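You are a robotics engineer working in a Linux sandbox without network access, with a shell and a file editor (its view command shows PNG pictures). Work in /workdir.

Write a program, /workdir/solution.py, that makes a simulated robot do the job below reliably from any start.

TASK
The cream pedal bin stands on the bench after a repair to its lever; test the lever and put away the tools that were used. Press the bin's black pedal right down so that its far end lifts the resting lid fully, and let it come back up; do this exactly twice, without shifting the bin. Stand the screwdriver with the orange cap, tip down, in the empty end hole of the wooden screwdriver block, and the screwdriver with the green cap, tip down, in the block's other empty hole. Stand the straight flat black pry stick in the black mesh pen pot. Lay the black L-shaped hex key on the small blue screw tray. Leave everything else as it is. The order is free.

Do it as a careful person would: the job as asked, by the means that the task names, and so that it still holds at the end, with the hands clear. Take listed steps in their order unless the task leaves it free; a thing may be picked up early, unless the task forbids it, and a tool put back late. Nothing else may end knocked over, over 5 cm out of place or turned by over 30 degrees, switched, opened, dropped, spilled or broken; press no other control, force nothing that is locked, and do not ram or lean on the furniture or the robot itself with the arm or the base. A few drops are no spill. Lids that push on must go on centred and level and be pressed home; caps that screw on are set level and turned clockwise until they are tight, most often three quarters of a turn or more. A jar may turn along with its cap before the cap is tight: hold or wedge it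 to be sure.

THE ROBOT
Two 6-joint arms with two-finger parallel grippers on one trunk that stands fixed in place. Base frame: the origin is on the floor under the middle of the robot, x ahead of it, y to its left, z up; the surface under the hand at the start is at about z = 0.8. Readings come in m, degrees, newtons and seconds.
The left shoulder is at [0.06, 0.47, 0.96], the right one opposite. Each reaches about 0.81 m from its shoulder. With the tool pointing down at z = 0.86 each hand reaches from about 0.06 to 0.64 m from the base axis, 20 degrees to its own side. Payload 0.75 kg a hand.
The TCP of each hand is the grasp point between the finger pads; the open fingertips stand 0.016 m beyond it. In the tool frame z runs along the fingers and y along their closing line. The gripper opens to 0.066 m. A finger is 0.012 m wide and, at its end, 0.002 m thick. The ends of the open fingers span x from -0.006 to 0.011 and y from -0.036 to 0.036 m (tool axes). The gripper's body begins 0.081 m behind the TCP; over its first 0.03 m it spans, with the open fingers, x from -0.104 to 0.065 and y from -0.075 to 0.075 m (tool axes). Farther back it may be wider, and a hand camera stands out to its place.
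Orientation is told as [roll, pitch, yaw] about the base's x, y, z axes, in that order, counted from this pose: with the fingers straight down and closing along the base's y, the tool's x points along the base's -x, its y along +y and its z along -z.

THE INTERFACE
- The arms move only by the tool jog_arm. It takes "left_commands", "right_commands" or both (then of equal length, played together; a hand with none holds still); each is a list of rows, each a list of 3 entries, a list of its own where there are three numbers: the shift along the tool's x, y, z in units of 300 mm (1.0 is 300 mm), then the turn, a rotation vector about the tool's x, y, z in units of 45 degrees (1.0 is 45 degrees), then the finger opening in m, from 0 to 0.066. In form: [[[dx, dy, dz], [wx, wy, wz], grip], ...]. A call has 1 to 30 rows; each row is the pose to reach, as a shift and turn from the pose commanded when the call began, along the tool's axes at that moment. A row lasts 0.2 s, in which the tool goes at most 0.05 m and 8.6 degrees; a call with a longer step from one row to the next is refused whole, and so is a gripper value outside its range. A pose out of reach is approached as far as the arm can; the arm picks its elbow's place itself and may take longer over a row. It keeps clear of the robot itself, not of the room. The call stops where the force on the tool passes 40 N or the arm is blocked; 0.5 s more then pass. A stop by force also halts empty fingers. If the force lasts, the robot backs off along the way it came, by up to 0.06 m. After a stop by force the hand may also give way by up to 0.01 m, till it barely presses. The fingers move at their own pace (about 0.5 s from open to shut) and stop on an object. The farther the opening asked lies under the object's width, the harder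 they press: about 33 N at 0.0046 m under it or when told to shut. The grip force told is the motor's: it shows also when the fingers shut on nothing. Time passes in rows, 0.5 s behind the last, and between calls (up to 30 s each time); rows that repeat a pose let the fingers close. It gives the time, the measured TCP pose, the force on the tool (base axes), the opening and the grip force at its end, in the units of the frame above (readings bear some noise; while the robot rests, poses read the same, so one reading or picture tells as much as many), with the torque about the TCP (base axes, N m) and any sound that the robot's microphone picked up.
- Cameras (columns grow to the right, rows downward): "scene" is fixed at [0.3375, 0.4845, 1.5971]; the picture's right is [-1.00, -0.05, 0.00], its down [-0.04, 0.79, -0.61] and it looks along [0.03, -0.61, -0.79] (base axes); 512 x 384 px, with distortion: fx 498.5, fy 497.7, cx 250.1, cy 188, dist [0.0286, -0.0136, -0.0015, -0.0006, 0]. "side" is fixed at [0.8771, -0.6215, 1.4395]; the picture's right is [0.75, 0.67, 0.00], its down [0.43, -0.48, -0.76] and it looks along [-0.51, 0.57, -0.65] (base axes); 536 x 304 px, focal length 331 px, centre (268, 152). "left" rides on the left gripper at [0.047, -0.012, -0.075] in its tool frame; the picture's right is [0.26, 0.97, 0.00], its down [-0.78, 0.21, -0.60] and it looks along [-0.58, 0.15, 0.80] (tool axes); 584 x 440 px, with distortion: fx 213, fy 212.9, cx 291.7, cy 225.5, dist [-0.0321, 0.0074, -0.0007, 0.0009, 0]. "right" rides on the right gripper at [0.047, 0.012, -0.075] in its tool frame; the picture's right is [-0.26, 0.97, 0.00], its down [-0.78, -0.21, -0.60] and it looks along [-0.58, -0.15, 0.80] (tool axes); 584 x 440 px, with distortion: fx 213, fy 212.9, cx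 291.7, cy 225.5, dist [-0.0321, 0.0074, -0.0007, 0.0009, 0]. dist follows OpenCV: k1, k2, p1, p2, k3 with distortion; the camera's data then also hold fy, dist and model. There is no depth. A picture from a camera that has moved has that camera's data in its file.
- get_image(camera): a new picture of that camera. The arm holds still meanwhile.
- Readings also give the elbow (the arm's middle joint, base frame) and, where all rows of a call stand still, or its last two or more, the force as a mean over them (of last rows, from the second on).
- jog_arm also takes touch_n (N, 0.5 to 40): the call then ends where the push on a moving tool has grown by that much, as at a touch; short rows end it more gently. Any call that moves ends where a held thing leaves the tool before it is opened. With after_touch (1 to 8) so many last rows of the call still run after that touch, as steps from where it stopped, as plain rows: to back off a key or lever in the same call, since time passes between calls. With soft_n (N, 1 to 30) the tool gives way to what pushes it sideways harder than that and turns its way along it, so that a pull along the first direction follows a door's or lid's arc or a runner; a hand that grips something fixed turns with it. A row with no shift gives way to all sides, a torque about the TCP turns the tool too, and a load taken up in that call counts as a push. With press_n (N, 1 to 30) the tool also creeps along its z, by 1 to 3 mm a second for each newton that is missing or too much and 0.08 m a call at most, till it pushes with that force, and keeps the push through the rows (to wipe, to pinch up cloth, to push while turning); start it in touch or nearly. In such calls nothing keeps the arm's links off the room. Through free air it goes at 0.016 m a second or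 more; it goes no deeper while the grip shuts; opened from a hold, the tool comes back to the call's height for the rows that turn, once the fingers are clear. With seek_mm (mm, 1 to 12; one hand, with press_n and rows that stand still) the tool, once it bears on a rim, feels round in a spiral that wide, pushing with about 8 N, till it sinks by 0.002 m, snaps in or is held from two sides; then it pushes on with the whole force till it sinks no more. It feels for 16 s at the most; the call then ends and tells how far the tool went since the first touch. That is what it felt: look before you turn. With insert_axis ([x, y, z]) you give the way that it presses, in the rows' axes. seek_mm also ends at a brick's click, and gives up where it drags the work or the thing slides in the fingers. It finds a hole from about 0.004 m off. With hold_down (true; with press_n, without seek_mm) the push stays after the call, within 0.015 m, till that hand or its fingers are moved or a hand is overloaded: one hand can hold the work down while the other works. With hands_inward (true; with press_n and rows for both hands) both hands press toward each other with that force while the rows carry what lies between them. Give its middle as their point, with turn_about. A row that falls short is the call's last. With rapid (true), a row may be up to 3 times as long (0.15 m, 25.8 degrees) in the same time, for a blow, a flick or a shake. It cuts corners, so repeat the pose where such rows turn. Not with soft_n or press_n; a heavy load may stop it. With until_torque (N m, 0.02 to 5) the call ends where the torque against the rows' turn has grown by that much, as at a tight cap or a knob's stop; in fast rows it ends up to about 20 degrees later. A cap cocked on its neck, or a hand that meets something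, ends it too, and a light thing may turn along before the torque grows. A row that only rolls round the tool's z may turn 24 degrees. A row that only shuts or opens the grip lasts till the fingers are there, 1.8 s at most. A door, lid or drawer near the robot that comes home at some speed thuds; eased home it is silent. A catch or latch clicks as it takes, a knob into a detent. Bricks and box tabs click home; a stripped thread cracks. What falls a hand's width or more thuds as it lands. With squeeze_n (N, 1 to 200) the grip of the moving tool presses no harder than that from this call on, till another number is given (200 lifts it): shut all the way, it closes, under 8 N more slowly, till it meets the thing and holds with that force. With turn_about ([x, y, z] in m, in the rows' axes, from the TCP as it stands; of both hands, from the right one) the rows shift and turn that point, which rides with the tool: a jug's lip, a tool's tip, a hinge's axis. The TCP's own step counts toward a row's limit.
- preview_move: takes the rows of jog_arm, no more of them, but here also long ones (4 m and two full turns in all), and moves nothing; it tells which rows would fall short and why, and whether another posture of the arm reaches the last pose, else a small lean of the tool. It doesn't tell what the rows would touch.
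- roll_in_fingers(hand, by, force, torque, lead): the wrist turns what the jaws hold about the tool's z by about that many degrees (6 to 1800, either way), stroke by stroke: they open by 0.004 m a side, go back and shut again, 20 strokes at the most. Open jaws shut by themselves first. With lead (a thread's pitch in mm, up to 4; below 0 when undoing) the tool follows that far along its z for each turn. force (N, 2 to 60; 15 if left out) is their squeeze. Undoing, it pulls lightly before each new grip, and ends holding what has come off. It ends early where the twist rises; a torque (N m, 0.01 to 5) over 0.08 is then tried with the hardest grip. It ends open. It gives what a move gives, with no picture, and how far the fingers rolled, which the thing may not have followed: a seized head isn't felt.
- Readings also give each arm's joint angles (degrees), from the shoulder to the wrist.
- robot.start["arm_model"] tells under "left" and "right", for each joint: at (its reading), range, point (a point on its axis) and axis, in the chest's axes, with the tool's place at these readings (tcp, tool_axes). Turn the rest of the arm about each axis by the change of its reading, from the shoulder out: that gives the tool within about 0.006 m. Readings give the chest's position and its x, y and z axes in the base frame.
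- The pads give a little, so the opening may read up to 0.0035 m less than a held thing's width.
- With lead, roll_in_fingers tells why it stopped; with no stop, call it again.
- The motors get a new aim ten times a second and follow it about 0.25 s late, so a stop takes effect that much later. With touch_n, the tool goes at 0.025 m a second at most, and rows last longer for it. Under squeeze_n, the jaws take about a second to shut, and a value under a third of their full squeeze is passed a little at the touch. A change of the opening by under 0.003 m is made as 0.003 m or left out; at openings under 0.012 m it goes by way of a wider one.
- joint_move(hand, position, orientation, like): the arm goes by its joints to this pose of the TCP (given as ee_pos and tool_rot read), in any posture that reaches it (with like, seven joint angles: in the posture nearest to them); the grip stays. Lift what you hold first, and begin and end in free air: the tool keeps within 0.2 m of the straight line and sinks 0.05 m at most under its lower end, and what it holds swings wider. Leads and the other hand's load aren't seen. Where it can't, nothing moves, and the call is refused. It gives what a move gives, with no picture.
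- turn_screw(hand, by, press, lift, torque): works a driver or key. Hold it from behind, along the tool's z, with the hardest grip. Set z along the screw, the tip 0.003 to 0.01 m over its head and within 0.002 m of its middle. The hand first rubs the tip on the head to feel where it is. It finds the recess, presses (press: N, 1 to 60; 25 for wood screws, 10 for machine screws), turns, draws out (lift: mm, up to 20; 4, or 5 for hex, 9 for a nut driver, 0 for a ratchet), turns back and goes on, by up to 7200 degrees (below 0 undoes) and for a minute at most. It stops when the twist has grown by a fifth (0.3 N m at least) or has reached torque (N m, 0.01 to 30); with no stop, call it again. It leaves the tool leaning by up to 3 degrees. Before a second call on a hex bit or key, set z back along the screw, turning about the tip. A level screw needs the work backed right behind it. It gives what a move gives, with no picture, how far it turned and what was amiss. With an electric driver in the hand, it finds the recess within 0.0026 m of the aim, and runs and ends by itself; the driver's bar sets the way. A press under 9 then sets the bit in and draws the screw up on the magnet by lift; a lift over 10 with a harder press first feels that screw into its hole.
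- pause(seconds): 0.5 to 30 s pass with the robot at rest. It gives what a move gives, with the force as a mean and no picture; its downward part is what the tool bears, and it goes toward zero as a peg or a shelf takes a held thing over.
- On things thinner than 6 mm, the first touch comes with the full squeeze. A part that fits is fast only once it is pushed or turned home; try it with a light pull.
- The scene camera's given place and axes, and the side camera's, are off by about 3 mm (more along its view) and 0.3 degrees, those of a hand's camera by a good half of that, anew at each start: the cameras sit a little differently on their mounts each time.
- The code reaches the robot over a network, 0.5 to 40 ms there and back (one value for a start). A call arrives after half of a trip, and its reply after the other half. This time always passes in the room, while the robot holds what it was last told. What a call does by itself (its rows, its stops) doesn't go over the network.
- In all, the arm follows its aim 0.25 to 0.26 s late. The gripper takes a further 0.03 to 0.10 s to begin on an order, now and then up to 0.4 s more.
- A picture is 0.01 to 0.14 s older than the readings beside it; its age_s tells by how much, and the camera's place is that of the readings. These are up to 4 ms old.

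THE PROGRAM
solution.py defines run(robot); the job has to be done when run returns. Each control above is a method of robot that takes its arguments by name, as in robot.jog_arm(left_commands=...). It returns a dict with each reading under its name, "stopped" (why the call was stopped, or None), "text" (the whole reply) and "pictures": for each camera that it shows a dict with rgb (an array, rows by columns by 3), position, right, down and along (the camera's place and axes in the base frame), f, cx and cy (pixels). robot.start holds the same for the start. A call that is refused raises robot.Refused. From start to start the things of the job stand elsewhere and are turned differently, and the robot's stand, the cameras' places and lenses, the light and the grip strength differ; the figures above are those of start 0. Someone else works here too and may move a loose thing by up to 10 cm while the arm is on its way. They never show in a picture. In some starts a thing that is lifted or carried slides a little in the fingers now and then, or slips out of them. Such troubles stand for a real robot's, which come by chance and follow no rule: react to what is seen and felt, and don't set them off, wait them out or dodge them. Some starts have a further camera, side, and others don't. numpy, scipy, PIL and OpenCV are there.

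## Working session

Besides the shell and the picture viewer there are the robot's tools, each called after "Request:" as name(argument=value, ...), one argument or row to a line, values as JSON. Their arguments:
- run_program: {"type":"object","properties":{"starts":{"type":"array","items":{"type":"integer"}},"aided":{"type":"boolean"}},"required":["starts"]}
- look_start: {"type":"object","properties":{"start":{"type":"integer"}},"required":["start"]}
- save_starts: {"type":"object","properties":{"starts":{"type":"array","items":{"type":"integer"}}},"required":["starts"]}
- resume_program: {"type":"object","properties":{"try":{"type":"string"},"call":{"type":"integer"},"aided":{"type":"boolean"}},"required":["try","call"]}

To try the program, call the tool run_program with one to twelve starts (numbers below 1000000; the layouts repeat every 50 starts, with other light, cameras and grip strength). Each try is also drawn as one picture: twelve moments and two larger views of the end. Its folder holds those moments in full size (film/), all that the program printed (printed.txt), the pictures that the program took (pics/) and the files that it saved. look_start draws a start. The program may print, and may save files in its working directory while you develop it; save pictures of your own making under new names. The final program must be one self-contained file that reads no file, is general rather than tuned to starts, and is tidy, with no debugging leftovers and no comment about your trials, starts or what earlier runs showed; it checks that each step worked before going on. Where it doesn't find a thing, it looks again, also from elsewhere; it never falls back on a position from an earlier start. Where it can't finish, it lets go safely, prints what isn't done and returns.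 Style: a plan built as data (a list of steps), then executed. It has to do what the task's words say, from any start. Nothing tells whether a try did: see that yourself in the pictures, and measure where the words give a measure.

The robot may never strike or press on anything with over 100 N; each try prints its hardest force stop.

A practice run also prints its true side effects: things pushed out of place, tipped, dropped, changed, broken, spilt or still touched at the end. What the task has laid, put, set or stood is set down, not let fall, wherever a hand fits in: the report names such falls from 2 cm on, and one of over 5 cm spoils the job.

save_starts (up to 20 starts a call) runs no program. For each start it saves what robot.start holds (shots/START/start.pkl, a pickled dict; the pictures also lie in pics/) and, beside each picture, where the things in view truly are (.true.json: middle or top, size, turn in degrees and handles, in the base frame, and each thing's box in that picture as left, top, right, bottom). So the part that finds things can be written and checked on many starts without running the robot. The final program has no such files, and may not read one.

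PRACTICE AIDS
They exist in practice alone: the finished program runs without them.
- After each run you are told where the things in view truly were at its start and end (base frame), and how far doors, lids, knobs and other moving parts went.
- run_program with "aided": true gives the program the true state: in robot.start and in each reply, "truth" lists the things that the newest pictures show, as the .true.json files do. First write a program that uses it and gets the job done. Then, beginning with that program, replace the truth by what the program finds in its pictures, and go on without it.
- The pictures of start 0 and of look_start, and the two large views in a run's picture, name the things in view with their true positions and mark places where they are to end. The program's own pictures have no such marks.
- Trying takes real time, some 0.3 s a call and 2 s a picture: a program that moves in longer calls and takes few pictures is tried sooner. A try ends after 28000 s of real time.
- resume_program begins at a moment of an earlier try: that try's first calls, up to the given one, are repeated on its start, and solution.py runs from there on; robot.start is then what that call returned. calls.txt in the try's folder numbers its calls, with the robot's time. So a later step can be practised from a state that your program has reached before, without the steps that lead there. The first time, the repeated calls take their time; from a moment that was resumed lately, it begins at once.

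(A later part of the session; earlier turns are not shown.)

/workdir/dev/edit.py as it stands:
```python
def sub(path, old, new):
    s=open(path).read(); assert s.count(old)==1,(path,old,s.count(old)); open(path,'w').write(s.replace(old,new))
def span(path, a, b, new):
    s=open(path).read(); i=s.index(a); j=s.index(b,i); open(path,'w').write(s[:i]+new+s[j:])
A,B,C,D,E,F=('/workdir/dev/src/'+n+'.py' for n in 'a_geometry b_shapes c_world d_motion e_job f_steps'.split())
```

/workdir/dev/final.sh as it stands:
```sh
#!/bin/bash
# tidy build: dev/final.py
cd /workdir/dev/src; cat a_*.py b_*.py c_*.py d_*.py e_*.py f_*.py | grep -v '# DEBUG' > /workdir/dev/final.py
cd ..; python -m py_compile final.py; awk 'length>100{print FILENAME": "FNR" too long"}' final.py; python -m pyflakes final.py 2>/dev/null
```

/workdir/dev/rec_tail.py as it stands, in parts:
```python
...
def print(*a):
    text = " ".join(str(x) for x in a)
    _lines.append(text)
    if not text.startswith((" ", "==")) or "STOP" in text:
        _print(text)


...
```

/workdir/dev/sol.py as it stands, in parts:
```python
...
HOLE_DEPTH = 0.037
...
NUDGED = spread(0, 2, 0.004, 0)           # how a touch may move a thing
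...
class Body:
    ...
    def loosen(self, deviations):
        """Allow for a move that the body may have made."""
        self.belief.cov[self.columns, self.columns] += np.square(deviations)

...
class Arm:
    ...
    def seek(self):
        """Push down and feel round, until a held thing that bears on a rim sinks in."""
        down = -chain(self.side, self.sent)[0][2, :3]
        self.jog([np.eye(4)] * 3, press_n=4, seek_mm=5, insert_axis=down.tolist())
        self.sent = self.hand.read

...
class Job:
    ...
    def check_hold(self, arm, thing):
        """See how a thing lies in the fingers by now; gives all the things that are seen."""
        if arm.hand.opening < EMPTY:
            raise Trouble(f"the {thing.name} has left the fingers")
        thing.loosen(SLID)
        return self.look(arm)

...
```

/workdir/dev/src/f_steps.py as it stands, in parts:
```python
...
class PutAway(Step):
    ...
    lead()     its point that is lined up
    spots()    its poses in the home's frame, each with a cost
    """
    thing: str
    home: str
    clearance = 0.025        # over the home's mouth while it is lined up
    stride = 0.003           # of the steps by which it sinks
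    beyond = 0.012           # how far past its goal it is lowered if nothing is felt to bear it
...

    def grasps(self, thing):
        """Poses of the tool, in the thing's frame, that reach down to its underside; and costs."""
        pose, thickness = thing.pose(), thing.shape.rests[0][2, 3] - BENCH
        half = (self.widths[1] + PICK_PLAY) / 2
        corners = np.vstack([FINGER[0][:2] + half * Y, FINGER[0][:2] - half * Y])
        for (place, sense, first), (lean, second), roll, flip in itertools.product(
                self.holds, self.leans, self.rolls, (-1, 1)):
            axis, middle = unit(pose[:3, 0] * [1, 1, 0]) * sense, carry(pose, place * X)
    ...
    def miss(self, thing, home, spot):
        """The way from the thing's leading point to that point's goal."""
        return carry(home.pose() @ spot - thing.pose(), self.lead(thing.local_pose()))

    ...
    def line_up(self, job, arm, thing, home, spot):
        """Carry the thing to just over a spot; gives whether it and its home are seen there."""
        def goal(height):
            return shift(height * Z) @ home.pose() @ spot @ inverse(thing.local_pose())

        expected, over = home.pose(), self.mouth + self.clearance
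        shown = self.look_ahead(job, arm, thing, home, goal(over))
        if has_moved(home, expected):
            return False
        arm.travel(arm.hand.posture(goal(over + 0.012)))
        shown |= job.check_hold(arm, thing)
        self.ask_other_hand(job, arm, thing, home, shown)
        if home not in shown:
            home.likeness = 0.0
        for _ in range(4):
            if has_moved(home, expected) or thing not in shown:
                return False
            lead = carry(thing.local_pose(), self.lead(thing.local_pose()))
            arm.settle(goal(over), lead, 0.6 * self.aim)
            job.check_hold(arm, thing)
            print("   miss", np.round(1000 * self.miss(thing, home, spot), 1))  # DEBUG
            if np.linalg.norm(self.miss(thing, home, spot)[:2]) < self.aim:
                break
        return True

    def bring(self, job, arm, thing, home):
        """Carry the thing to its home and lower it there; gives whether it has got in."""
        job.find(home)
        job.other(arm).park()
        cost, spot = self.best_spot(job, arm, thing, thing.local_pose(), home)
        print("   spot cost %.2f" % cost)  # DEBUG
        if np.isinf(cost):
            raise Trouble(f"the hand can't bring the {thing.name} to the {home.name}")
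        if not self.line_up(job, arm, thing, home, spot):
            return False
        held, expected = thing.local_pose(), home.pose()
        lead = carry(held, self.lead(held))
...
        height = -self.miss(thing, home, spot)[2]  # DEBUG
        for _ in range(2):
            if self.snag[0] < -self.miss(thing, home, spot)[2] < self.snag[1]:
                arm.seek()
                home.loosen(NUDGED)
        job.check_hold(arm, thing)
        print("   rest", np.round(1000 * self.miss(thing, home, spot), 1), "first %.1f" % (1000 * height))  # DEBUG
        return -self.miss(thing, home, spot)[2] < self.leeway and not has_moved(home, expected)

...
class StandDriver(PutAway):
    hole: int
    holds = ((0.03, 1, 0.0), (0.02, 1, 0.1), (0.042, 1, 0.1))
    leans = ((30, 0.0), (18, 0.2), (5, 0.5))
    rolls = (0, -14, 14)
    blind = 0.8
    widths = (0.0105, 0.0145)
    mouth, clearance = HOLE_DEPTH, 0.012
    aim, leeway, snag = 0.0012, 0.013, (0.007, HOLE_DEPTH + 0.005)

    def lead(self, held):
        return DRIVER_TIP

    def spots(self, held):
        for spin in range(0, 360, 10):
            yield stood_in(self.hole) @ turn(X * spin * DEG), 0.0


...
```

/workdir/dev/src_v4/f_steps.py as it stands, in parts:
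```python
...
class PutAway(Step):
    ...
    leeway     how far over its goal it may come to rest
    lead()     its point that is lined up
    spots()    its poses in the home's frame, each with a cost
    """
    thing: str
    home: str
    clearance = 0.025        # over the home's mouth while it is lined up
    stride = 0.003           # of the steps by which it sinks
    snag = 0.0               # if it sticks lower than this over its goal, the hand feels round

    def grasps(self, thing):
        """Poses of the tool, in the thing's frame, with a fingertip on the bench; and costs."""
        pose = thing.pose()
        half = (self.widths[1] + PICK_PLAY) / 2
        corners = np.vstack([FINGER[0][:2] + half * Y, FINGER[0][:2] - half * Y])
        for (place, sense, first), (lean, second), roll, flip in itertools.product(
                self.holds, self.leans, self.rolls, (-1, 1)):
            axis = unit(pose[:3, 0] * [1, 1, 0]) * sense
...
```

```bash
cd /workdir/dev; export OMP_NUM_THREADS=1 OPENBLAS_NUM_THREADS=1; python - <<'EOF'
from edit import *
sub(F,'''    snag = (0.0, 0.0)        # the hand feels round if it sticks between these heights
''','''    snag = 0.0               # if it sticks lower than this over its goal, the hand feels round
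''')
sub(F,'    aim, leeway, snag = 0.0012, 0.013, (0.007, HOLE_DEPTH + 0.005)\n','    aim, leeway, snag = 0.0012, 0.005, HOLE_DEPTH + 0.005\n')
span(F,'''        height = -self.miss(thing, home, spot)[2]  # DEBUG''','''        job.check_hold(arm, thing)
        print("   rest"''','''        height = -self.miss(thing, home, spot)[2]  # DEBUG
        stuck_at = self.snag
        while self.leeway < (left := -self.miss(thing, home, spot)[2]) < stuck_at:
            arm.seek()
            home.loosen(NUDGED)
            stuck_at = left - 0.002
''')
EOF
bash final.sh; bash build.sh; sed -n '/def bring/,/def confirm/p' src/f_steps.py
```

```text
    def bring(self, job, arm, thing, home):
        """Carry the thing to its home and lower it there; gives whether it has got in."""
        job.find(home)
        job.other(arm).park()
        cost, spot = self.best_spot(job, arm, thing, thing.local_pose(), home)
        print("   spot cost %.2f" % cost)  # DEBUG
        if np.isinf(cost):
            raise Trouble(f"the hand can't bring the {thing.name} to the {home.name}")
        if not self.line_up(job, arm, thing, home, spot):
            return False
        held, expected = thing.local_pose(), home.pose()
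        lead = carry(held, self.lead(held))
        arm.lower(expected @ spot @ inverse(held), lead, self.beyond, self.stride)
        height = -self.miss(thing, home, spot)[2]  # DEBUG
        stuck_at = self.snag
        while self.leeway < (left := -self.miss(thing, home, spot)[2]) < stuck_at:
            arm.seek()
            home.loosen(NUDGED)
            stuck_at = left - 0.002
        job.check_hold(arm, thing)
        print("   rest", np.round(1000 * self.miss(thing, home, spot), 1), "first %.1f" % (1000 * height))  # DEBUG
        return -self.miss(thing, home, spot)[2] < self.leeway and not has_moved(home, expected)

    def confirm(self, job, arm, thing, home):
```

Request:
run_program(
  starts=[173,178,179,180,181,182,184,185],
)

```text
start 173: the program ran to its end; ended at 511 s after 399 calls; force stops 0; side effects: none; picture: runs/022_start173/film.png
truly, at the start (base frame, m): star driver middle [0.303, 0.07, 0.807], turned -90.0 degrees; orange driver's hole top [0.51, 0.004, 0.805], turned -90.0 degrees; five point driver middle [0.322, -0.05, 0.807], turned -90.0 degrees; green driver's hole top [0.51, -0.032, 0.805], turned -90.0 degrees; nylon pry stick middle [0.288, 0.18, 0.802], turned -124.0 degrees; pen pot middle [0.278, 0.377, 0.849], turned 13.0 degrees; hex key middle [0.372, -0.159, 0.802], turned 61.0 degrees; screw tray middle [0.361, -0.335, 0.804], turned -107.0 degrees; pedal middle [0.469, 0.179, 0.839], turned to -0.0 degrees (shut 0.0, open 6.0); pedal bin lid middle [0.609, 0.23, 1.163], turned to -0.0 degrees (shut 0.0, open 94.0); flat driver middle [0.511, -0.104, 0.872], turned -90.0 degrees; cross driver middle [0.511, -0.068, 0.872], turned -90.0 degrees; pedal bin middle [0.61, 0.23, 0.972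], turned -70.0 degrees; driver block middle [0.51, -0.05, 0.821], turned -90.0 degrees; battery link middle [0.374, -0.375, 0.804], turned -99.0 degrees; fault note middle [0.4, 0.5, 0.8], turned -90.0 degrees
truly, at the end (base frame, m): star driver middle [0.509, 0.004, 0.872], turned 68.0 degrees; orange driver's hole top [0.506, 0.004, 0.805], turned -88.0 degrees; five point driver middle [0.506, -0.036, 0.872], turned 101.0 degrees; green driver's hole top [0.507, -0.032, 0.805], turned -88.0 degrees; nylon pry stick middle [0.277, 0.37, 0.862], turned 65.0 degrees; pen pot middle [0.278, 0.377, 0.849], turned 13.0 degrees; hex key middle [0.325, -0.319, 0.805], turned 53.0 degrees; screw tray middle [0.362, -0.336, 0.804], turned -107.0 degrees; pedal middle [0.469, 0.178, 0.839], turned to -0.0 degrees (shut 0.0, open 6.0); fault note middle [0.4, 0.5, 0.8], turned -90.0 degrees; battery link middle [0.375, -0.375, 0.804], turned -99.0 degrees; pedal bin lid middle [0.609, 0.23, 1.163], turned to -0.0 degrees (shut 0.0, open 94.0); laptop middle [0.613, -0.35, 0.813], turned -90.0 degrees
truly, parts that move: pedal turns from 0 (shut) to 6 (open) degrees: -0 at the start, -0 to 6.5 on the way, -0 at the end; pedal bin lid turns from 0 (shut) to 94 (open) degrees: -0 at the start, -0 to 21 on the way, -0 at the end; laptop lid turns from 0 (shut) to 125 (open) degrees: -0 at the start, -0 to -0 on the way, -0 at the end
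   STOP stopped in row 3 (left hand): it sank and bears again, or is held from two sides; the commanded pose is now the measured one
   STOP stopped in row 3 (left hand): it sank and bears again, or is held from two sides; the commanded pose is now the measured one

start 178: the program ran to its end; ended at 456 s after 366 calls; force stops 0; side effects: none; picture: runs/022_start178/film.png
truly, at the start (base frame, m): star driver middle [0.403, 0.02, 0.807], turned -90.0 degrees; orange driver's hole top [0.61, -0.046, 0.805], turned -90.0 degrees; five point driver middle [0.423, -0.1, 0.807], turned -90.0 degrees; green driver's hole top [0.61, -0.082, 0.805], turned -90.0 degrees; nylon pry stick middle [0.394, 0.055, 0.802], turned 3.0 degrees; pen pot middle [0.343, 0.353, 0.849], turned 126.0 degrees; hex key middle [0.358, -0.186, 0.802], turned -173.0 degrees; screw tray middle [0.442, -0.301, 0.804], turned -3.0 degrees; pedal middle [0.569, 0.129, 0.839], turned to -0.0 degrees (shut 0.0, open 6.0); battery link middle [0.477, -0.279, 0.804], turned 5.0 degrees; cross driver middle [0.611, -0.118, 0.872], turned -90.0 degrees; flat driver middle [0.611, -0.154, 0.872], turned -90.0 degrees; driver block middle [0.61, -0.1, 0.821], turned -90.0 degrees
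truly, at the end (base frame, m): star driver middle [0.611, -0.043, 0.872], turned 86.0 degrees; orange driver's hole top [0.611, -0.045, 0.805], turned -90.0 degrees; five point driver middle [0.609, -0.083, 0.872], turned 92.0 degrees; green driver's hole top [0.611, -0.081, 0.805], turned -90.0 degrees; nylon pry stick middle [0.346, 0.359, 0.862], turned -142.0 degrees; pen pot middle [0.343, 0.353, 0.849], turned 127.0 degrees; hex key middle [0.445, -0.313, 0.805], turned -23.0 degrees; screw tray middle [0.442, -0.303, 0.804], turned -3.0 degrees; pedal middle [0.57, 0.128, 0.839], turned to -0.0 degrees (shut 0.0, open 6.0); fault note middle [0.5, 0.45, 0.8], turned -90.0 degrees; battery link middle [0.477, -0.281, 0.804], turned 5.0 degrees
truly, parts that move: pedal turns from 0 (shut) to 6 (open) degrees: -0 at the start, -0 to 6.5 on the way, -0 at the end; pedal bin lid turns from 0 (shut) to 94 (open) degrees: -0 at the start, -0 to 8.6 on the way, 7.6 at the end; laptop lid turns from 0 (shut) to 125 (open) degrees: -0 at the start, -0 to -0 on the way, -0 at the end

start 179: the program ran to its end; ended at 917 s after 714 calls; force stops 0; side effects: none; picture: runs/022_start179/film.png
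truly, at the start (base frame, m): star driver middle [0.353, 0.12, 0.807], turned -90.0 degrees; orange driver's hole top [0.56, 0.054, 0.805], turned -90.0 degrees; five point driver middle [0.373, 0.0, 0.807], turned -90.0 degrees; green driver's hole top [0.56, 0.018, 0.805], turned -90.0 degrees; nylon pry stick middle [0.375, 0.195, 0.802], turned -174.0 degrees; pen pot middle [0.419, 0.364, 0.849], turned -86.0 degrees; hex key middle [0.278, -0.068, 0.789], turned 170.0 degrees; screw tray middle [0.409, -0.258, 0.804], turned 60.0 degrees; pedal middle [0.519, 0.229, 0.839], turned to -0.0 degrees (shut 0.0, open 6.0); battery link middle [0.405, -0.217, 0.804], turned 68.0 degrees; flat driver middle [0.561, -0.054, 0.872], turned -90.0 degrees; cross driver middle [0.561, -0.018, 0.872], turned -90.0 degrees; pedal bin lid middle [0.659, 0.28, 1.163], turned to -0.0 degrees (shut 0.0, open 94.0); driver block middle [0.56, 0.0, 0.821], turned -90.0 degrees; pedal bin middle [0.66, 0.28, 0.972], turned -70.0 degrees
truly, at the end (base frame, m): star driver middle [0.561, 0.049, 0.872], turned -137.0 degrees; orange driver's hole top [0.563, 0.047, 0.805], turned -89.0 degrees; five point driver middle [0.566, 0.011, 0.872], turned 75.0 degrees; green driver's hole top [0.564, 0.011, 0.805], turned -89.0 degrees; nylon pry stick middle [0.421, 0.357, 0.863], turned -81.0 degrees; pen pot middle [0.419, 0.364, 0.849], turned -85.0 degrees; hex key middle [0.455, -0.265, 0.805], turned 77.0 degrees; screw tray middle [0.425, -0.247, 0.804], turned 57.0 degrees; pedal middle [0.519, 0.229, 0.839], turned to -0.0 degrees (shut 0.0, open 6.0); board screw middle [0.387, -0.279, 0.805], turned 57.0 degrees; board screw middle [0.377, -0.265, 0.805], turned 136.0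 degrees; board screw middle [0.397, -0.262, 0.805], turned 97.0 degrees; board screw middle [0.386, -0.251, 0.805], turned 175.0 degrees; battery link middle [0.425, -0.205, 0.804], turned 61.0 degrees; pedal bin lid middle [0.659, 0.28, 1.163], turned to -0.0 degrees (shut 0.0, open 94.0)
truly, parts that move: pedal turns from 0 (shut) to 6 (open) degrees: -0 at the start, -0 to 6.5 on the way, -0 at the end; pedal bin lid turns from 0 (shut) to 94 (open) degrees: -0 at the start, -0 to 30.5 on the way, -0 at the end; laptop lid turns from 0 (shut) to 125 (open) degrees: -0 at the start, -0 to -0 on the way, -0 at the end; glue drying box lid turns from 0 (shut) to 100 (open) degrees: -0 at the start, -0 to -0 on the way, -0 at the end
Trouble while trying to lay the hex key on the screw tray: the hex key could not be set down in its place.
   STOP stopped in row 3 (left hand): it sank and bears again, or is held from two sides; the commanded pose is now the measured one
   STOP stopped in row 3 (left hand): it sank and bears again, or is held from two sides; the commanded pose is now the measured one
Trouble while trying to lay the hex key on the screw tray: the hex key could not be set down in its place.
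Trouble while trying to lay the hex key on the screw tray: the hex key did not stay in its place.

start 180: the program ran to its end; ended at 452 s after 371 calls; force stops 0; side effects: none; picture: runs/022_start180/film.png
truly, at the start (base frame, m): star driver middle [0.353, 0.02, 0.807], turned -90.0 degrees; orange driver's hole top [0.56, -0.046, 0.805], turned -90.0 degrees; five point driver middle [0.373, -0.1, 0.807], turned -90.0 degrees; nylon pry stick middle [0.299, -0.028, 0.802], turned 166.0 degrees; pen pot middle [0.321, 0.349, 0.849], turned -93.0 degrees; hex key middle [0.446, -0.254, 0.802], turned -1.0 degrees; screw tray middle [0.36, -0.405, 0.804], turned -1.0 degrees; pedal middle [0.519, 0.129, 0.839], turned to -0.0 degrees (shut 0.0, open 6.0); flat driver middle [0.561, -0.154, 0.872], turned -90.0 degrees; cross driver middle [0.561, -0.118, 0.872], turned -90.0 degrees; battery link middle [0.394, -0.382, 0.804], turned 7.0 degrees; driver block middle [0.56, -0.1, 0.821], turned -90.0 degrees; pedal bin lid middle [0.659, 0.18, 1.163], turned to -0.0 degrees (shut 0.0, open 94.0); laptop middle [0.663, -0.4, 0.813], turned -90.0 degrees; pedal bin middle [0.66, 0.18, 0.972], turned -70.0 degrees
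truly, at the end (base frame, m): star driver middle [0.562, -0.048, 0.872], turned 100.0 degrees; orange driver's hole top [0.561, -0.047, 0.805], turned -90.0 degrees; five point driver middle [0.56, -0.083, 0.872], turned 81.0 degrees; nylon pry stick middle [0.327, 0.353, 0.863], turned 41.0 degrees; pen pot middle [0.321, 0.348, 0.849], turned -93.0 degrees; hex key middle [0.362, -0.417, 0.805], turned -23.0 degrees; screw tray middle [0.358, -0.408, 0.804], turned -1.0 degrees; pedal middle [0.519, 0.129, 0.839], turned to -0.0 degrees (shut 0.0, open 6.0); battery link middle [0.393, -0.383, 0.804], turned 7.0 degrees; fault note middle [0.45, 0.45, 0.8], turned -90.0 degrees; index card middle [0.59, 0.465, 0.801], turned 0.0 degrees
truly, parts that move: pedal turns from 0 (shut) to 6 (open) degrees: -0 at the start, -0 to 6.5 on the way, -0 at the end; pedal bin lid turns from 0 (shut) to 94 (open) degrees: -0 at the start, -0 to 4.7 on the way, -0 at the end; laptop lid turns from 0 (shut) to 125 (open) degrees: -0 at the start, -0 to -0 on the way, -0 at the end
   STOP stopped in row 3 (right hand): it sank and bears again, or is held from two sides; the commanded pose is now the measured one

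start 181: the program ran to its end; ended at 479 s after 365 calls; force stops 0; side effects: none; picture: runs/022_start181/film.png
truly, at the start (base frame, m): star driver middle [0.353, 0.02, 0.807], turned -90.0 degrees; orange driver's hole top [0.56, -0.046, 0.805], turned -90.0 degrees; five point driver middle [0.373, -0.1, 0.807], turned -90.0 degrees; green driver's hole top [0.56, -0.082, 0.805], turned -90.0 degrees; nylon pry stick middle [0.278, 0.148, 0.802], turned -89.0 degrees; pen pot middle [0.372, 0.325, 0.849], turned 90.0 degrees; hex key middle [0.306, -0.175, 0.802], turned -8.0 degrees; screw tray middle [0.336, -0.322, 0.804], turned 3.0 degrees; pedal middle [0.519, 0.129, 0.839], turned to -0.0 degrees (shut 0.0, open 6.0); battery link middle [0.369, -0.296, 0.804], turned 11.0 degrees; cross driver middle [0.561, -0.118, 0.872], turned -90.0 degrees; flat driver middle [0.561, -0.154, 0.872], turned -90.0 degrees; driver block middle [0.56, -0.1, 0.821], turned -90.0 degrees; pedal bin lid middle [0.659, 0.18, 1.163], turned to -0.0 degrees (shut 0.0, open 94.0); pedal bin middle [0.66, 0.18, 0.972], turned -70.0 degrees
truly, at the end (base frame, m): star driver middle [0.558, -0.05, 0.872], turned 99.0 degrees; orange driver's hole top [0.558, -0.048, 0.805], turned -89.0 degrees; five point driver middle [0.561, -0.084, 0.872], turned 85.0 degrees; green driver's hole top [0.559, -0.084, 0.805], turned -89.0 degrees; nylon pry stick middle [0.371, 0.319, 0.862], turned 95.0 degrees; pen pot middle [0.372, 0.325, 0.849], turned 90.0 degrees; hex key middle [0.334, -0.359, 0.805], turned 163.0 degrees; screw tray middle [0.335, -0.323, 0.804], turned 3.0 degrees; pedal middle [0.519, 0.128, 0.839], turned to -0.0 degrees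 (shut 0.0, open 6.0); fault note middle [0.45, 0.45, 0.8], turned -90.0 degrees; battery link middle [0.368, -0.297, 0.804], turned 11.0 degrees; index card middle [0.59, 0.465, 0.801], turned 0.0 degrees
truly, parts that move: pedal turns from 0 (shut) to 6 (open) degrees: -0 at the start, -0 to 6.5 on the way, -0 at the end; pedal bin lid turns from 0 (shut) to 94 (open) degrees: -0 at the start, -0 to 4.8 on the way, -0 at the end; laptop lid turns from 0 (shut) to 125 (open) degrees: -0 at the start, -0 to -0 on the way, -0 at the end
   STOP stopped in row 3 (right hand): it sank and bears again, or is held from two sides; the commanded pose is now the measured one
   STOP stopped in row 3 (right hand): it sank and bears again, or is held from two sides; the commanded pose is now the measured one

start 182: the program ran to its end; ended at 689 s after 502 calls; force stops 1, the hardest at 42 N; side effects: none; picture: runs/022_start182/film.png
truly, at the start (base frame, m): star driver middle [0.353, 0.02, 0.807], turned -90.0 degrees; orange driver's hole top [0.56, -0.046, 0.805], turned -90.0 degrees; five point driver middle [0.372, -0.1, 0.807], turned -90.0 degrees; nylon pry stick middle [0.292, -0.011, 0.802], turned 5.0 degrees; pen pot middle [0.429, 0.139, 0.849], turned 170.0 degrees; hex key middle [0.29, -0.263, 0.802], turned 2.0 degrees; screw tray middle [0.452, -0.411, 0.804], turned -98.0 degrees; pedal middle [0.519, 0.129, 0.839], turned to -0.0 degrees (shut 0.0, open 6.0); flat driver middle [0.561, -0.154, 0.872], turned -90.0 degrees; cross driver middle [0.561, -0.118, 0.872], turned -90.0 degrees; battery link middle [0.471, -0.448, 0.804], turned -90.0 degrees; driver block middle [0.56, -0.1, 0.821], turned -90.0 degrees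; pedal bin lid middle [0.659, 0.18, 1.163], turned to -0.0 degrees (shut 0.0, open 94.0); pedal bin middle [0.66, 0.18, 0.972], turned -70.0 degrees; laptop middle [0.663, -0.4, 0.813], turned -90.0 degrees
truly, at the end (base frame, m): star driver middle [0.559, -0.051, 0.872], turned 84.0 degrees; orange driver's hole top [0.559, -0.049, 0.805], turned -89.0 degrees; five point driver middle [0.558, -0.087, 0.872], turned 86.0 degrees; green driver's hole top [0.559, -0.085, 0.805], turned -89.0 degrees; nylon pry stick middle [0.436, 0.137, 0.863], turned 3.0 degrees; pen pot middle [0.428, 0.139, 0.849], turned 170.0 degrees; hex key middle [0.414, -0.401, 0.805], turned 62.0 degrees; screw tray middle [0.449, -0.41, 0.804], turned -98.0 degrees; pedal middle [0.519, 0.129, 0.839], turned to -0.0 degrees (shut 0.0, open 6.0); fault note middle [0.45, 0.45, 0.8], turned -90.0 degrees; battery link middle [0.469, -0.447, 0.804], turned -90.0 degrees; index card middle [0.59, 0.465, 0.801], turned 0.0 degrees
truly, parts that move: pedal turns from 0 (shut) to 6 (open) degrees: -0 at the start, -0 to 6.5 on the way, -0 at the end; pedal bin lid turns from 0 (shut) to 94 (open) degrees: -0 at the start, -0 to 12.2 on the way, -0 at the end; laptop lid turns from 0 (shut) to 125 (open) degrees: -0 at the start, -0 to -0 on the way, -0 at the end
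Trouble while trying to press the pedal the first time: the pedal was not felt to go right down.
Trouble while trying to press the pedal the second time: the pedal was not seen to come back up.
   STOP stopped in row 1 (right hand): the force on the tool passed its limit at 42 N (the readings are from after the stop); the commanded pose is now the me
Trouble while trying to lay the hex key on the screw tray: the right arm stopped in row 1 (right hand): the force on the tool passed its limit at 42 N (the readings are from after the stop); the commanded pose is now the measured one.
   STOP stopped in row 3 (right hand): it sank and bears again, or is held from two sides; the commanded pose is now the measured one

start 184: the program ran to its end; ended at 495 s after 390 calls; force stops 0; side effects: none; picture: runs/022_start184/film.png
truly, at the start (base frame, m): star driver middle [0.353, 0.02, 0.807], turned -90.0 degrees; orange driver's hole top [0.56, -0.046, 0.805], turned -90.0 degrees; five point driver middle [0.372, -0.1, 0.807], turned -90.0 degrees; green driver's hole top [0.56, -0.082, 0.805], turned -90.0 degrees; nylon pry stick middle [0.322, 0.099, 0.802], turned 149.0 degrees; pen pot middle [0.294, 0.299, 0.849], turned 12.0 degrees; hex key middle [0.442, -0.212, 0.802], turned -5.0 degrees; screw tray middle [0.285, -0.308, 0.804], turned 97.0 degrees; pedal middle [0.519, 0.129, 0.839], turned to -0.0 degrees (shut 0.0, open 6.0); battery link middle [0.257, -0.277, 0.804], turned 105.0 degrees; cross driver middle [0.561, -0.118, 0.872], turned -90.0 degrees; flat driver middle [0.561, -0.154, 0.872], turned -90.0 degrees; pedal bin lid middle [0.659, 0.18, 1.163], turned to -0.0 degrees (shut 0.0, open 94.0); driver block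 middle [0.56, -0.1, 0.821], turned -90.0 degrees; pedal bin middle [0.66, 0.18, 0.972], turned -70.0 degrees
truly, at the end (base frame, m): star driver middle [0.557, -0.045, 0.872], turned 88.0 degrees; orange driver's hole top [0.559, -0.043, 0.805], turned -89.0 degrees; five point driver middle [0.559, -0.078, 0.872], turned 84.0 degrees; green driver's hole top [0.56, -0.079, 0.805], turned -89.0 degrees; nylon pry stick middle [0.292, 0.291, 0.863], turned -103.0 degrees; pen pot middle [0.294, 0.299, 0.849], turned 12.0 degrees; hex key middle [0.293, -0.302, 0.805], turned 78.0 degrees; screw tray middle [0.281, -0.307, 0.804], turned 97.0 degrees; pedal middle [0.519, 0.128, 0.839], turned to -0.0 degrees (shut 0.0, open 6.0); battery link middle [0.255, -0.277, 0.804], turned 105.0 degrees; fault note middle [0.45, 0.45, 0.8], turned -90.0 degrees
truly, parts that move: pedal turns from 0 (shut) to 6 (open) degrees: -0 at the start, -0 to 6.5 on the way, -0 at the end; pedal bin lid turns from 0 (shut) to 94 (open) degrees: -0 at the start, -0 to 0.2 on the way, -0 at the end; laptop lid turns from 0 (shut) to 125 (open) degrees: -0 at the start, -0 to -0 on the way, -0 at the end
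   STOP stopped in row 3 (right hand): it sank and bears again, or is held from two sides; the commanded pose is now the measured one

start 185: the program ran to its end; ended at 442 s after 347 calls; force stops 0; side effects: none; picture: runs/022_start185/film.png
truly, at the start (base frame, m): star driver middle [0.353, -0.03, 0.807], turned -90.0 degrees; orange driver's hole top [0.56, -0.096, 0.805], turned -90.0 degrees; five point driver middle [0.373, -0.15, 0.807], turned -90.0 degrees; green driver's hole top [0.56, -0.132, 0.805], turned -90.0 degrees; nylon pry stick middle [0.303, 0.055, 0.802], turned -41.0 degrees; pen pot middle [0.366, 0.186, 0.849], turned 156.0 degrees; hex key middle [0.414, -0.308, 0.802], turned 147.0 degrees; screw tray middle [0.368, -0.456, 0.804], turned -10.0 degrees; pedal middle [0.519, 0.079, 0.839], turned to -0.0 degrees (shut 0.0, open 6.0); flat driver middle [0.561, -0.204, 0.872], turned -90.0 degrees; cross driver middle [0.561, -0.168, 0.872], turned -90.0 degrees; battery link middle [0.406, -0.438, 0.804], turned -2.0 degrees; driver block middle [0.56, -0.15, 0.821], turned -90.0 degrees; pedal bin lid middle [0.659, 0.13, 1.163], turned to -0.0 degrees (shut 0.0, open 94.0); pedal bin middle [0.66, 0.13, 0.972], turned -70.0 degrees
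truly, at the end (base frame, m): star driver middle [0.554, -0.1, 0.872], turned 89.0 degrees; orange driver's hole top [0.555, -0.098, 0.805], turned -88.0 degrees; five point driver middle [0.559, -0.136, 0.872], turned 74.0 degrees; green driver's hole top [0.556, -0.134, 0.805], turned -88.0 degrees; nylon pry stick middle [0.364, 0.18, 0.862], turned 73.0 degrees; pen pot middle [0.366, 0.186, 0.849], turned 156.0 degrees; hex key middle [0.357, -0.495, 0.805], turned 149.0 degrees; screw tray middle [0.366, -0.459, 0.804], turned -10.0 degrees; pedal middle [0.519, 0.078, 0.839], turned to -0.0 degrees (shut 0.0, open 6.0); battery link middle [0.403, -0.443, 0.804], turned -2.0 degrees; fault note middle [0.45, 0.4, 0.8], turned -90.0 degrees
truly, parts that move: pedal turns from 0 (shut) to 6 (open) degrees: -0 at the start, -0 to 6.5 on the way, -0 at the end; pedal bin lid turns from 0 (shut) to 94 (open) degrees: -0 at the start, -0 to 3.6 on the way, -0 at the end; laptop lid turns from 0 (shut) to 125 (open) degrees: -0 at the start, -0 to -0 on the way, -0 at the end
   STOP stopped in row 3 (right hand): it sank and bears again, or is held from two sides; the commanded pose is now the measured one
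   STOP stopped in row 3 (right hand): it sank and bears again, or is held from two sides; the commanded pose is now the measured one
```

```bash
cd /workdir; ls; ls runs | tail -12; wc -l dev/src/*; cat dev/build.sh dev/final.sh
```

```text
dev
pics
runs
shots
solution.py
start0
021_start174
021_start175
021_start176
021_start177
022_start173
022_start178
022_start179
022_start180
022_start181
022_start182
022_start184
022_start185
  146 dev/src/a_geometry.py
  175 dev/src/b_shapes.py
  481 dev/src/c_world.py
  321 dev/src/d_motion.py
  150 dev/src/e_job.py
  398 dev/src/f_steps.py
 1671 total
#!/bin/bash
# dev build: sol.py (module) and ../solution.py (recorder wrapper)
cd /workdir/dev/src; cat a_*.py b_*.py c_*.py d_*.py e_*.py f_*.py > /workdir/dev/sol.py
cat /workdir/dev/sol.py /workdir/dev/rec_tail.py > /workdir/solution.py
#!/bin/bash
# tidy build: dev/final.py
cd /workdir/dev/src; cat a_*.py b_*.py c_*.py d_*.py e_*.py f_*.py | grep -v '# DEBUG' > /workdir/dev/final.py
cd ..; python -m py_compile final.py; awk 'length>100{print FILENAME": "FNR" too long"}' final.py; python -m pyflakes final.py 2>/dev/null
```

```bash
cd /workdir; cat dev/src/f_steps.py
```

```text
# ---------------------------------------------------------------- the kinds of steps

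@dataclass
class Step:
    words: str
    done = False
    failures = 0

    def varied(self, job, costs):
        """Costs with some chance added, so that a choice that failed isn't simply repeated."""
        return costs + job.world.random.uniform(0, 0.3 * self.failures, len(costs))


class Survey(Step):
    def do(self, job):
        for outlook in OUTLOOKS[:FIRST_OUTLOOKS]:
            job.look_out(*outlook)
        self.done = True


class Park(Step):
    def do(self, job):
        for arm in job.arms.values():
            arm.park()
        self.done = True


class PressPedal(Step):
    """Press the pedal right down with shut fingers, and let it come up again."""

    def best_press(self, job, pedal_bin):
        """The arm, and the tool's pose in the bin's frame at which it just touches the pedal."""
        presses, dislikes = [], []
        for aside, azimuth, tilt, roll in itertools.product(
                (0, -0.028, 0.028), range(-80, 81, 20), range(10, 51, 10), range(0, 360, 90)):
            along = heading(azimuth * DEG, (tilt - 90) * DEG)
            presses.append(aimed([-0.006, aside, PEDAL_TOP], along, -Z) @ turn(Z * roll * DEG)
                           @ shift(-FINGERTIP))
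            dislikes.append(15 * abs(aside) + abs(azimuth) / 150 + tilt / 60 + roll % 180 / 200)
        tools = [pedal_bin.pose() @ shift(-PEDAL_TRAVEL * Z) @ press for press in presses]
        costs = np.array([self.varied(job, dislikes)
                          + arm.planner.costs(tools, PEDAL_TRAVEL + PICK_RISE, 0, pedal_bin)
                          for arm in job.arms.values()])
        if np.isinf(costs.min()):
            raise Trouble("no hand can get at the pedal")
        side, best = np.unravel_index(np.argmin(costs), costs.shape)
        print("   press cost %.2f" % costs.min(), SIDES[side], np.round(presses[best][:3, 2], 2), np.round(presses[best][:3, 0], 2), np.round(carry(presses[best], FINGERTIP), 3))  # DEBUG
        return job.arms[SIDES[side]], presses[best]

    def push(self, arm, tool):
        """Push until the pedal has gone its whole way and yields no farther."""
        depths = [(carry(tool, FINGERTIP) - carry(arm.hand.pose(), FINGERTIP))[2]] * 3
        for sunk, trail in arm.descent(FINGERTIP, 0.003):
            depths.append(depths[0] + sunk)
            self.done |= depths[-1] > PEDAL_TRAVEL - 0.01 and trail > 0.006
            if (self.done and depths[-1] - depths[-4] < 0.002 or trail > 0.045
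                    or depths[-1] > PEDAL_TRAVEL + 0.01):
                return

    def do(self, job):
        pedal_bin = job.things["bin"]
        job.find(pedal_bin)
        arm, press = self.best_press(job, pedal_bin)
        job.other(arm).park()
        expected = pedal_bin.pose()
        arm.travel(arm.hand.posture(shift(PICK_RISE * Z) @ expected @ press))
        if not job.is_at_hand(arm, pedal_bin, expected):
            raise Trouble("the pedal is not where it was seen")
        arm.set_grip(0.0)
        tool = pedal_bin.pose() @ press
        arm.settle(shift(0.018 * Z) @ tool, FINGERTIP, 0.002)
        job.look(arm)
        if has_moved(pedal_bin, expected):
            raise Trouble("the bin has been moved")
        fixed = [name for name in job.robot.start["pictures"] if name not in SIDES]  # DEBUG
        [job.view(name) for name in fixed]  # DEBUG
        self.push(arm, tool)
        [job.view(name) for name in fixed]  # DEBUG
        arm.glide(shift(0.01 * Z) @ tool, 0.04)
        if not self.done:
            raise Trouble("the pedal was not felt to go right down")
        arm.glide(shift(PICK_RISE * Z) @ tool)
        if pedal_bin not in job.look(arm):
            raise Trouble("the pedal was not seen to come back up")


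@dataclass
class PutAway(Step):
    """Take a slim tool from the bench and set it down in or on its home.

    Each kind of tool tells:
    holds      where along its x it may be gripped, which way the fingers lean there, and a cost
    leans      those leans in degrees, each with a cost
    rolls      the leans to the side that are allowed
    blind      a cost for having the hand's camera on the side that the fingers lean to
    widths     the least and the greatest opening of the fingers on it
    mouth      how far it sinks into its home
    aim        how well it has to be lined up over that
    leeway     how far over its goal it may come to rest
    lead()     its point that is lined up
    spots()    its poses in the home's frame, each with a cost
    """
    thing: str
    home: str
    clearance = 0.025        # over the home's mouth while it is lined up
    stride = 0.003           # of the steps by which it sinks
    beyond = 0.012           # how far past its goal it is lowered if nothing is felt to bear it
    snag = 0.0               # if it sticks lower than this over its goal, the hand feels round

    def grasps(self, thing):
        """Poses of the tool, in the thing's frame, that reach down to its underside; and costs."""
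        pose, thickness = thing.pose(), thing.shape.rests[0][2, 3] - BENCH
        half = (self.widths[1] + PICK_PLAY) / 2
        corners = np.vstack([FINGER[0][:2] + half * Y, FINGER[0][:2] - half * Y])
        for (place, sense, first), (lean, second), roll, flip in itertools.product(
                self.holds, self.leans, self.rolls, (-1, 1)):
            axis, middle = unit(pose[:3, 0] * [1, 1, 0]) * sense, carry(pose, place * X)
            tool = (shift(middle) @ turn(axis * roll * DEG)
                    @ aimed(np.zeros(3), axis * np.tan(lean * DEG) - Z, axis * flip)
                    @ shift(-FINGERTIP[0] * X))
            sink = max(middle[2] - thickness, BENCH) - carry(tool, corners)[:, 2].min()
            yield (inverse(pose) @ tool @ shift(sink / tool[2, 2] * Z),
                   first + second + abs(roll) / 20 + self.blind * (flip > 0))

    def best_spot(self, job, arm, thing, held, home):
        """The cost and the pose, in the home's frame, of the handiest way to set it down."""
        spots, dislikes = zip(*self.spots(held))
        tools = [home.pose() @ spot @ inverse(held) for spot in spots]
        costs = self.varied(job, dislikes) + arm.planner.costs(
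            tools, self.mouth + 0.03, self.widths[1] + RELEASE_PLAY, home, (thing, held))
        return costs.min(), spots[np.argmin(costs)]

    def best_grasp(self, job, thing, home):
        grasps, dislikes = zip(*self.grasps(thing))
        options, best = [], (np.inf,)
        for arm in job.arms.values():
            tools = [thing.pose() @ grasp for grasp in grasps]
            costs = self.varied(job, dislikes) + np.maximum(*(
                arm.planner.costs(tools, PICK_RISE, self.widths[1] + play, thing)
                for play in (0, PICK_PLAY)))
            options += [(cost, arm, grasp) for cost, grasp in zip(costs, grasps)]
        for cost, arm, grasp in sorted(options, key=lambda option: option[0]):
            if cost < best[0]:
                cost += self.best_spot(job, arm, thing, inverse(grasp), home)[0]
                best = min(best, (cost, arm, grasp), key=lambda option: option[0])
        if np.isinf(best[0]):
            raise Trouble(f"no hand can get at the {thing.name}")
        print("   grasp cost %.2f" % best[0], best[1].side, np.round(best[2][:3, 2], 2), np.round(best[2][:3, 0], 2), np.round(best[2][:3, 3], 3))  # DEBUG
        return best[1:]

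    def pick_up(self, job, thing, home):
        for _ in range(4):
            job.find(home, thing)
            arm, grasp = self.best_grasp(job, thing, home)
            job.other(arm).park()
            self.prepare(job, arm, home)
            if job.take(arm, thing, grasp, self.widths):
                return arm
            arm.rise()
        raise Trouble(f"the {thing.name} is not where it was seen")

    def prepare(self, job, arm, home):
        """Find out what else has to be known about the home."""

    def miss(self, thing, home, spot):
        """The way from the thing's leading point to that point's goal."""
        return carry(home.pose() @ spot - thing.pose(), self.lead(thing.local_pose()))

    def ask_other_hand(self, job, arm, thing, home, shown):
        """Unless it is sure where the thing is over its home, look at both from the side."""
        lead, other = self.lead(thing.local_pose()), job.other(arm)
        points = carry(thing.pose(), [lead, np.zeros(3)])
        points = np.vstack([points, points[0] - (self.clearance + 0.012) * Z])
        options = other.planner.facing(points.mean(0), arm.hand.pose()[:3, 2])
        sights = job.inspect(other, thing, points, options)
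        for seen in itertools.chain([set()], sights):
            shown |= seen
            print("   doubt %.1f" % (1000 * job.world.doubt(thing, lead, home)), thing in shown, home in shown)  # DEBUG
            if {thing, home} <= shown and job.world.doubt(thing, lead, home) < self.aim:
                break
        other.park()

    def look_ahead(self, job, arm, thing, home, tool):
        """Look at the home from well above and beside a pose; gives the things that are seen."""
        corners = np.vstack([part.corners for part in home.shape.parts if part.solid])
        options = [(shift(far * heading(azimuth * DEG) + up * Z) @ tool, 3 * far - 8 * up)
                   for far in (0.08, 0.14, 0.2) for azimuth in range(0, 360, 30)
                   for up in (0.03, 0.09)]
        thing.loosen(SLID)
        for shown in job.inspect(arm, home, carry(home.pose(), corners[::3]), options):
            if home in shown or not home.likeness:
                return shown
        return set()

    def line_up(self, job, arm, thing, home, spot):
        """Carry the thing to just over a spot; gives whether it and its home are seen there."""
        def goal(height):
            return shift(height * Z) @ home.pose() @ spot @ inverse(thing.local_pose())

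        expected, over = home.pose(), self.mouth + self.clearance
        shown = self.look_ahead(job, arm, thing, home, goal(over))
        if has_moved(home, expected):
            return False
        arm.travel(arm.hand.posture(goal(over + 0.012)))
        shown |= job.check_hold(arm, thing)
        self.ask_other_hand(job, arm, thing, home, shown)
        if home not in shown:
            home.likeness = 0.0
        for _ in range(4):
            if has_moved(home, expected) or thing not in shown:
                return False
            lead = carry(thing.local_pose(), self.lead(thing.local_pose()))
            arm.settle(goal(over), lead, 0.6 * self.aim)
            job.check_hold(arm, thing)
            print("   miss", np.round(1000 * self.miss(thing, home, spot), 1))  # DEBUG
            if np.linalg.norm(self.miss(thing, home, spot)[:2]) < self.aim:
                break
        return True

    def bring(self, job, arm, thing, home):
        """Carry the thing to its home and lower it there; gives whether it has got in."""
        job.find(home)
        job.other(arm).park()
        cost, spot = self.best_spot(job, arm, thing, thing.local_pose(), home)
        print("   spot cost %.2f" % cost)  # DEBUG
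        if np.isinf(cost):
            raise Trouble(f"the hand can't bring the {thing.name} to the {home.name}")
        if not self.line_up(job, arm, thing, home, spot):
            return False
        held, expected = thing.local_pose(), home.pose()
        lead = carry(held, self.lead(held))
        arm.lower(expected @ spot @ inverse(held), lead, self.beyond, self.stride)
        height = -self.miss(thing, home, spot)[2]  # DEBUG
        stuck_at = self.snag
        while self.leeway < (left := -self.miss(thing, home, spot)[2]) < stuck_at:
            arm.seek()
            home.loosen(NUDGED)
            stuck_at = left - 0.002
        job.check_hold(arm, thing)
        print("   rest", np.round(1000 * self.miss(thing, home, spot), 1), "first %.1f" % (1000 * height))  # DEBUG
        return -self.miss(thing, home, spot)[2] < self.leeway and not has_moved(home, expected)

    def confirm(self, job, arm, thing, home):
        """See that the thing has stayed in its home; two views must agree that it lies outside."""
        placed, outside = thing.local_pose(), None
        sights = job.inspect(arm, thing, carry(thing.pose(), line(-0.04 * X, 0.04 * X, 3)))
        for shown in itertools.chain([job.look(arm)], sights):
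            print("   after", thing in shown, np.round(thing.local_pose()[:3, 3], 4), np.round(thing.local_pose()[:3, 0], 2))  # DEBUG
            if thing in shown and outside is None:
                return
            if thing in shown and not has_moved(thing, outside):
                self.done = False
                raise Trouble(f"the {thing.name} did not stay in its place")
            thing.put(placed, RELEASED, home)
            thing.likeness = SURE
            outside = thing.pose() if job.world.search(job.latest, thing) else None
        thing.put(placed, RELEASED, home)

    def do(self, job):
        thing, home = job.things[self.thing], job.things[self.home]
        arm = self.pick_up(job, thing, home)
        for _ in range(4):
            if self.bring(job, arm, thing, home):
                break
            arm.rise()
        else:
            raise Trouble(f"the {thing.name} could not be set down in its place")
        self.done = True
        job.let_go(arm, thing, home)
        arm.set_grip(OPEN)
        self.confirm(job, arm, thing, home)


@dataclass
class StandDriver(PutAway):
    hole: int
    holds = ((0.03, 1, 0.0), (0.02, 1, 0.1), (0.042, 1, 0.1))
    leans = ((30, 0.0), (18, 0.2), (5, 0.5))
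    rolls = (0, -14, 14)
    blind = 0.8
    widths = (0.0105, 0.0145)
    mouth, clearance = HOLE_DEPTH, 0.012
    aim, leeway, snag = 0.0012, 0.005, HOLE_DEPTH + 0.005

    def lead(self, held):
        return DRIVER_TIP

    def spots(self, held):
        for spin in range(0, 360, 10):
            yield stood_in(self.hole) @ turn(X * spin * DEG), 0.0


class StandStick(PutAway):
    holds = tuple((sense * back, -sense, cost) for sense in (1, -1)
                  for back, cost in ((0.047, 0.0), (0.041, 0.3)))
    leans = ((0, 0.0), (12, 0.1), (24, 0.5))
    rolls = (0,)
    blind = 0.5
    widths = (0.003, 0.0075)
    mouth, stride, beyond = POT_HEIGHT, 0.005, 0.004
    aim, leeway = 0.004, 0.025

    def lead(self, held):
        """The end that is farther from the fingers."""
        return -np.sign(inverse(held)[0, 3]) * STICK_END

    def spots(self, held):
        foot = self.lead(held)
        fingers = inverse(held)[:3, 2]
        upright = inverse(aimed(foot, -foot, fingers))
        for azimuth, lean in itertools.product(range(0, 360, 15), (24, 14)):
            offset = 0.022 - POT_HEIGHT * np.tan(lean * DEG)
            yield (turn(Z * azimuth * DEG) @ shift(offset, 0, POT_FLOOR) @ turn(Y * lean * DEG)
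                   @ upright, (24 - lean) / 50)


class LayKey(PutAway):
    holds = ((0.012, 1, 0.0), (0.0, 1, 0.1), (0.024, 1, 0.1), (-0.015, 1, 0.4), (-0.03, 1, 0.8))
    leans = ((0, 0.0), (-14, 0.4), (14, 0.4))
    rolls = (0,)
    blind = 0.0
    widths = (0.002, 0.0065)
    mouth = 0.006
    aim, leeway = 0.002, 0.008
    half = 0                 # the side of the tray that is empty, once that is known

    def lead(self, held):
        return np.zeros(3)

    def prepare(self, job, arm, home):
        """Tell the tray's empty half from the one that holds the screws."""
        if self.half:
            return
        grid = np.mgrid[-0.062:0.0621:0.002, 0.006:0.0431:0.002, TRAY_FLOOR:1].reshape(3, -1).T
        corners = [(x, y, 0) for x in (-0.07, 0, 0.07) for y in (-0.05, 0, 0.05)]
        if not any(home in shown for shown in job.inspect(arm, home, carry(home.pose(), corners))):
            home.likeness = 0.0
            raise Trouble("the screw tray could not be seen")
        view, clutter = job.latest, {}
        for half in (1, -1):
            points = carry(home.pose(), grid * [1, half, 1])
            pixels = view.project(points)[0]
            hidden = job.world.hidden(points, view.camera.pose()[:3, 3], home, None, arm.hand)
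            blue = view.lookup(view.tints["blue"], pixels[view.shows(pixels) & ~hidden])
            clutter[half] = np.sum(blue < 0.6 * np.median(blue))
        print("   clutter", clutter)  # DEBUG
        self.half = min(clutter, key=clutter.get)

    def look_ahead(self, job, arm, thing, home, tool):
        """The tray is too low to be in the way, wherever it stands by now."""
        return set()

    def spots(self, held):
        lying = SHAPES[self.thing].rests[int(held[2, 2] > 0)]
        slant = turn(-Z * np.arctan2(0.033, 0.092)) @ shift(-0.0014, -0.0012, 0)
        for way in (0, np.pi):
            yield (shift(0, self.half * 0.025, TRAY_FLOOR - BENCH) @ turn(Z * way) @ lying @ slant,
                   0.0)


# ---------------------------------------------------------------- the job

TRIES = 6


def make_plan():
    return [
        Survey("look over the bench"),
        PressPedal("press the pedal the first time"),
        PressPedal("press the pedal the second time"),
        LayKey("lay the hex key on the screw tray", "hex key", "screw tray"),
        StandDriver("stand the green screwdriver in the inner hole", "green driver", "block", 1),
        StandDriver("stand the orange screwdriver in the end hole", "orange driver", "block", 0),
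        StandStick("stand the pry stick in the pen pot", "pry stick", "pen pot"),
        Park("take the hands clear"),
    ]


def run(robot):
    """Work through the plan; a step that fails is tried again before the last one."""
    job, plan = Job(robot), make_plan()
    queue = list(plan)
    while queue:
        step = queue.pop(0)
        try:
            print("==", step.words)  # DEBUG
            job.free_hands()
            step.do(job)
        except (Trouble, robot.Refused) as trouble:
            print(f"Trouble while trying to {step.words}: {trouble}.")
            step.failures += 1
            if not step.done and step.failures < TRIES:
                queue.insert(-1, step)
    for step in plan:
        if not step.done:
            print(f"Not done: {step.words}.")
```

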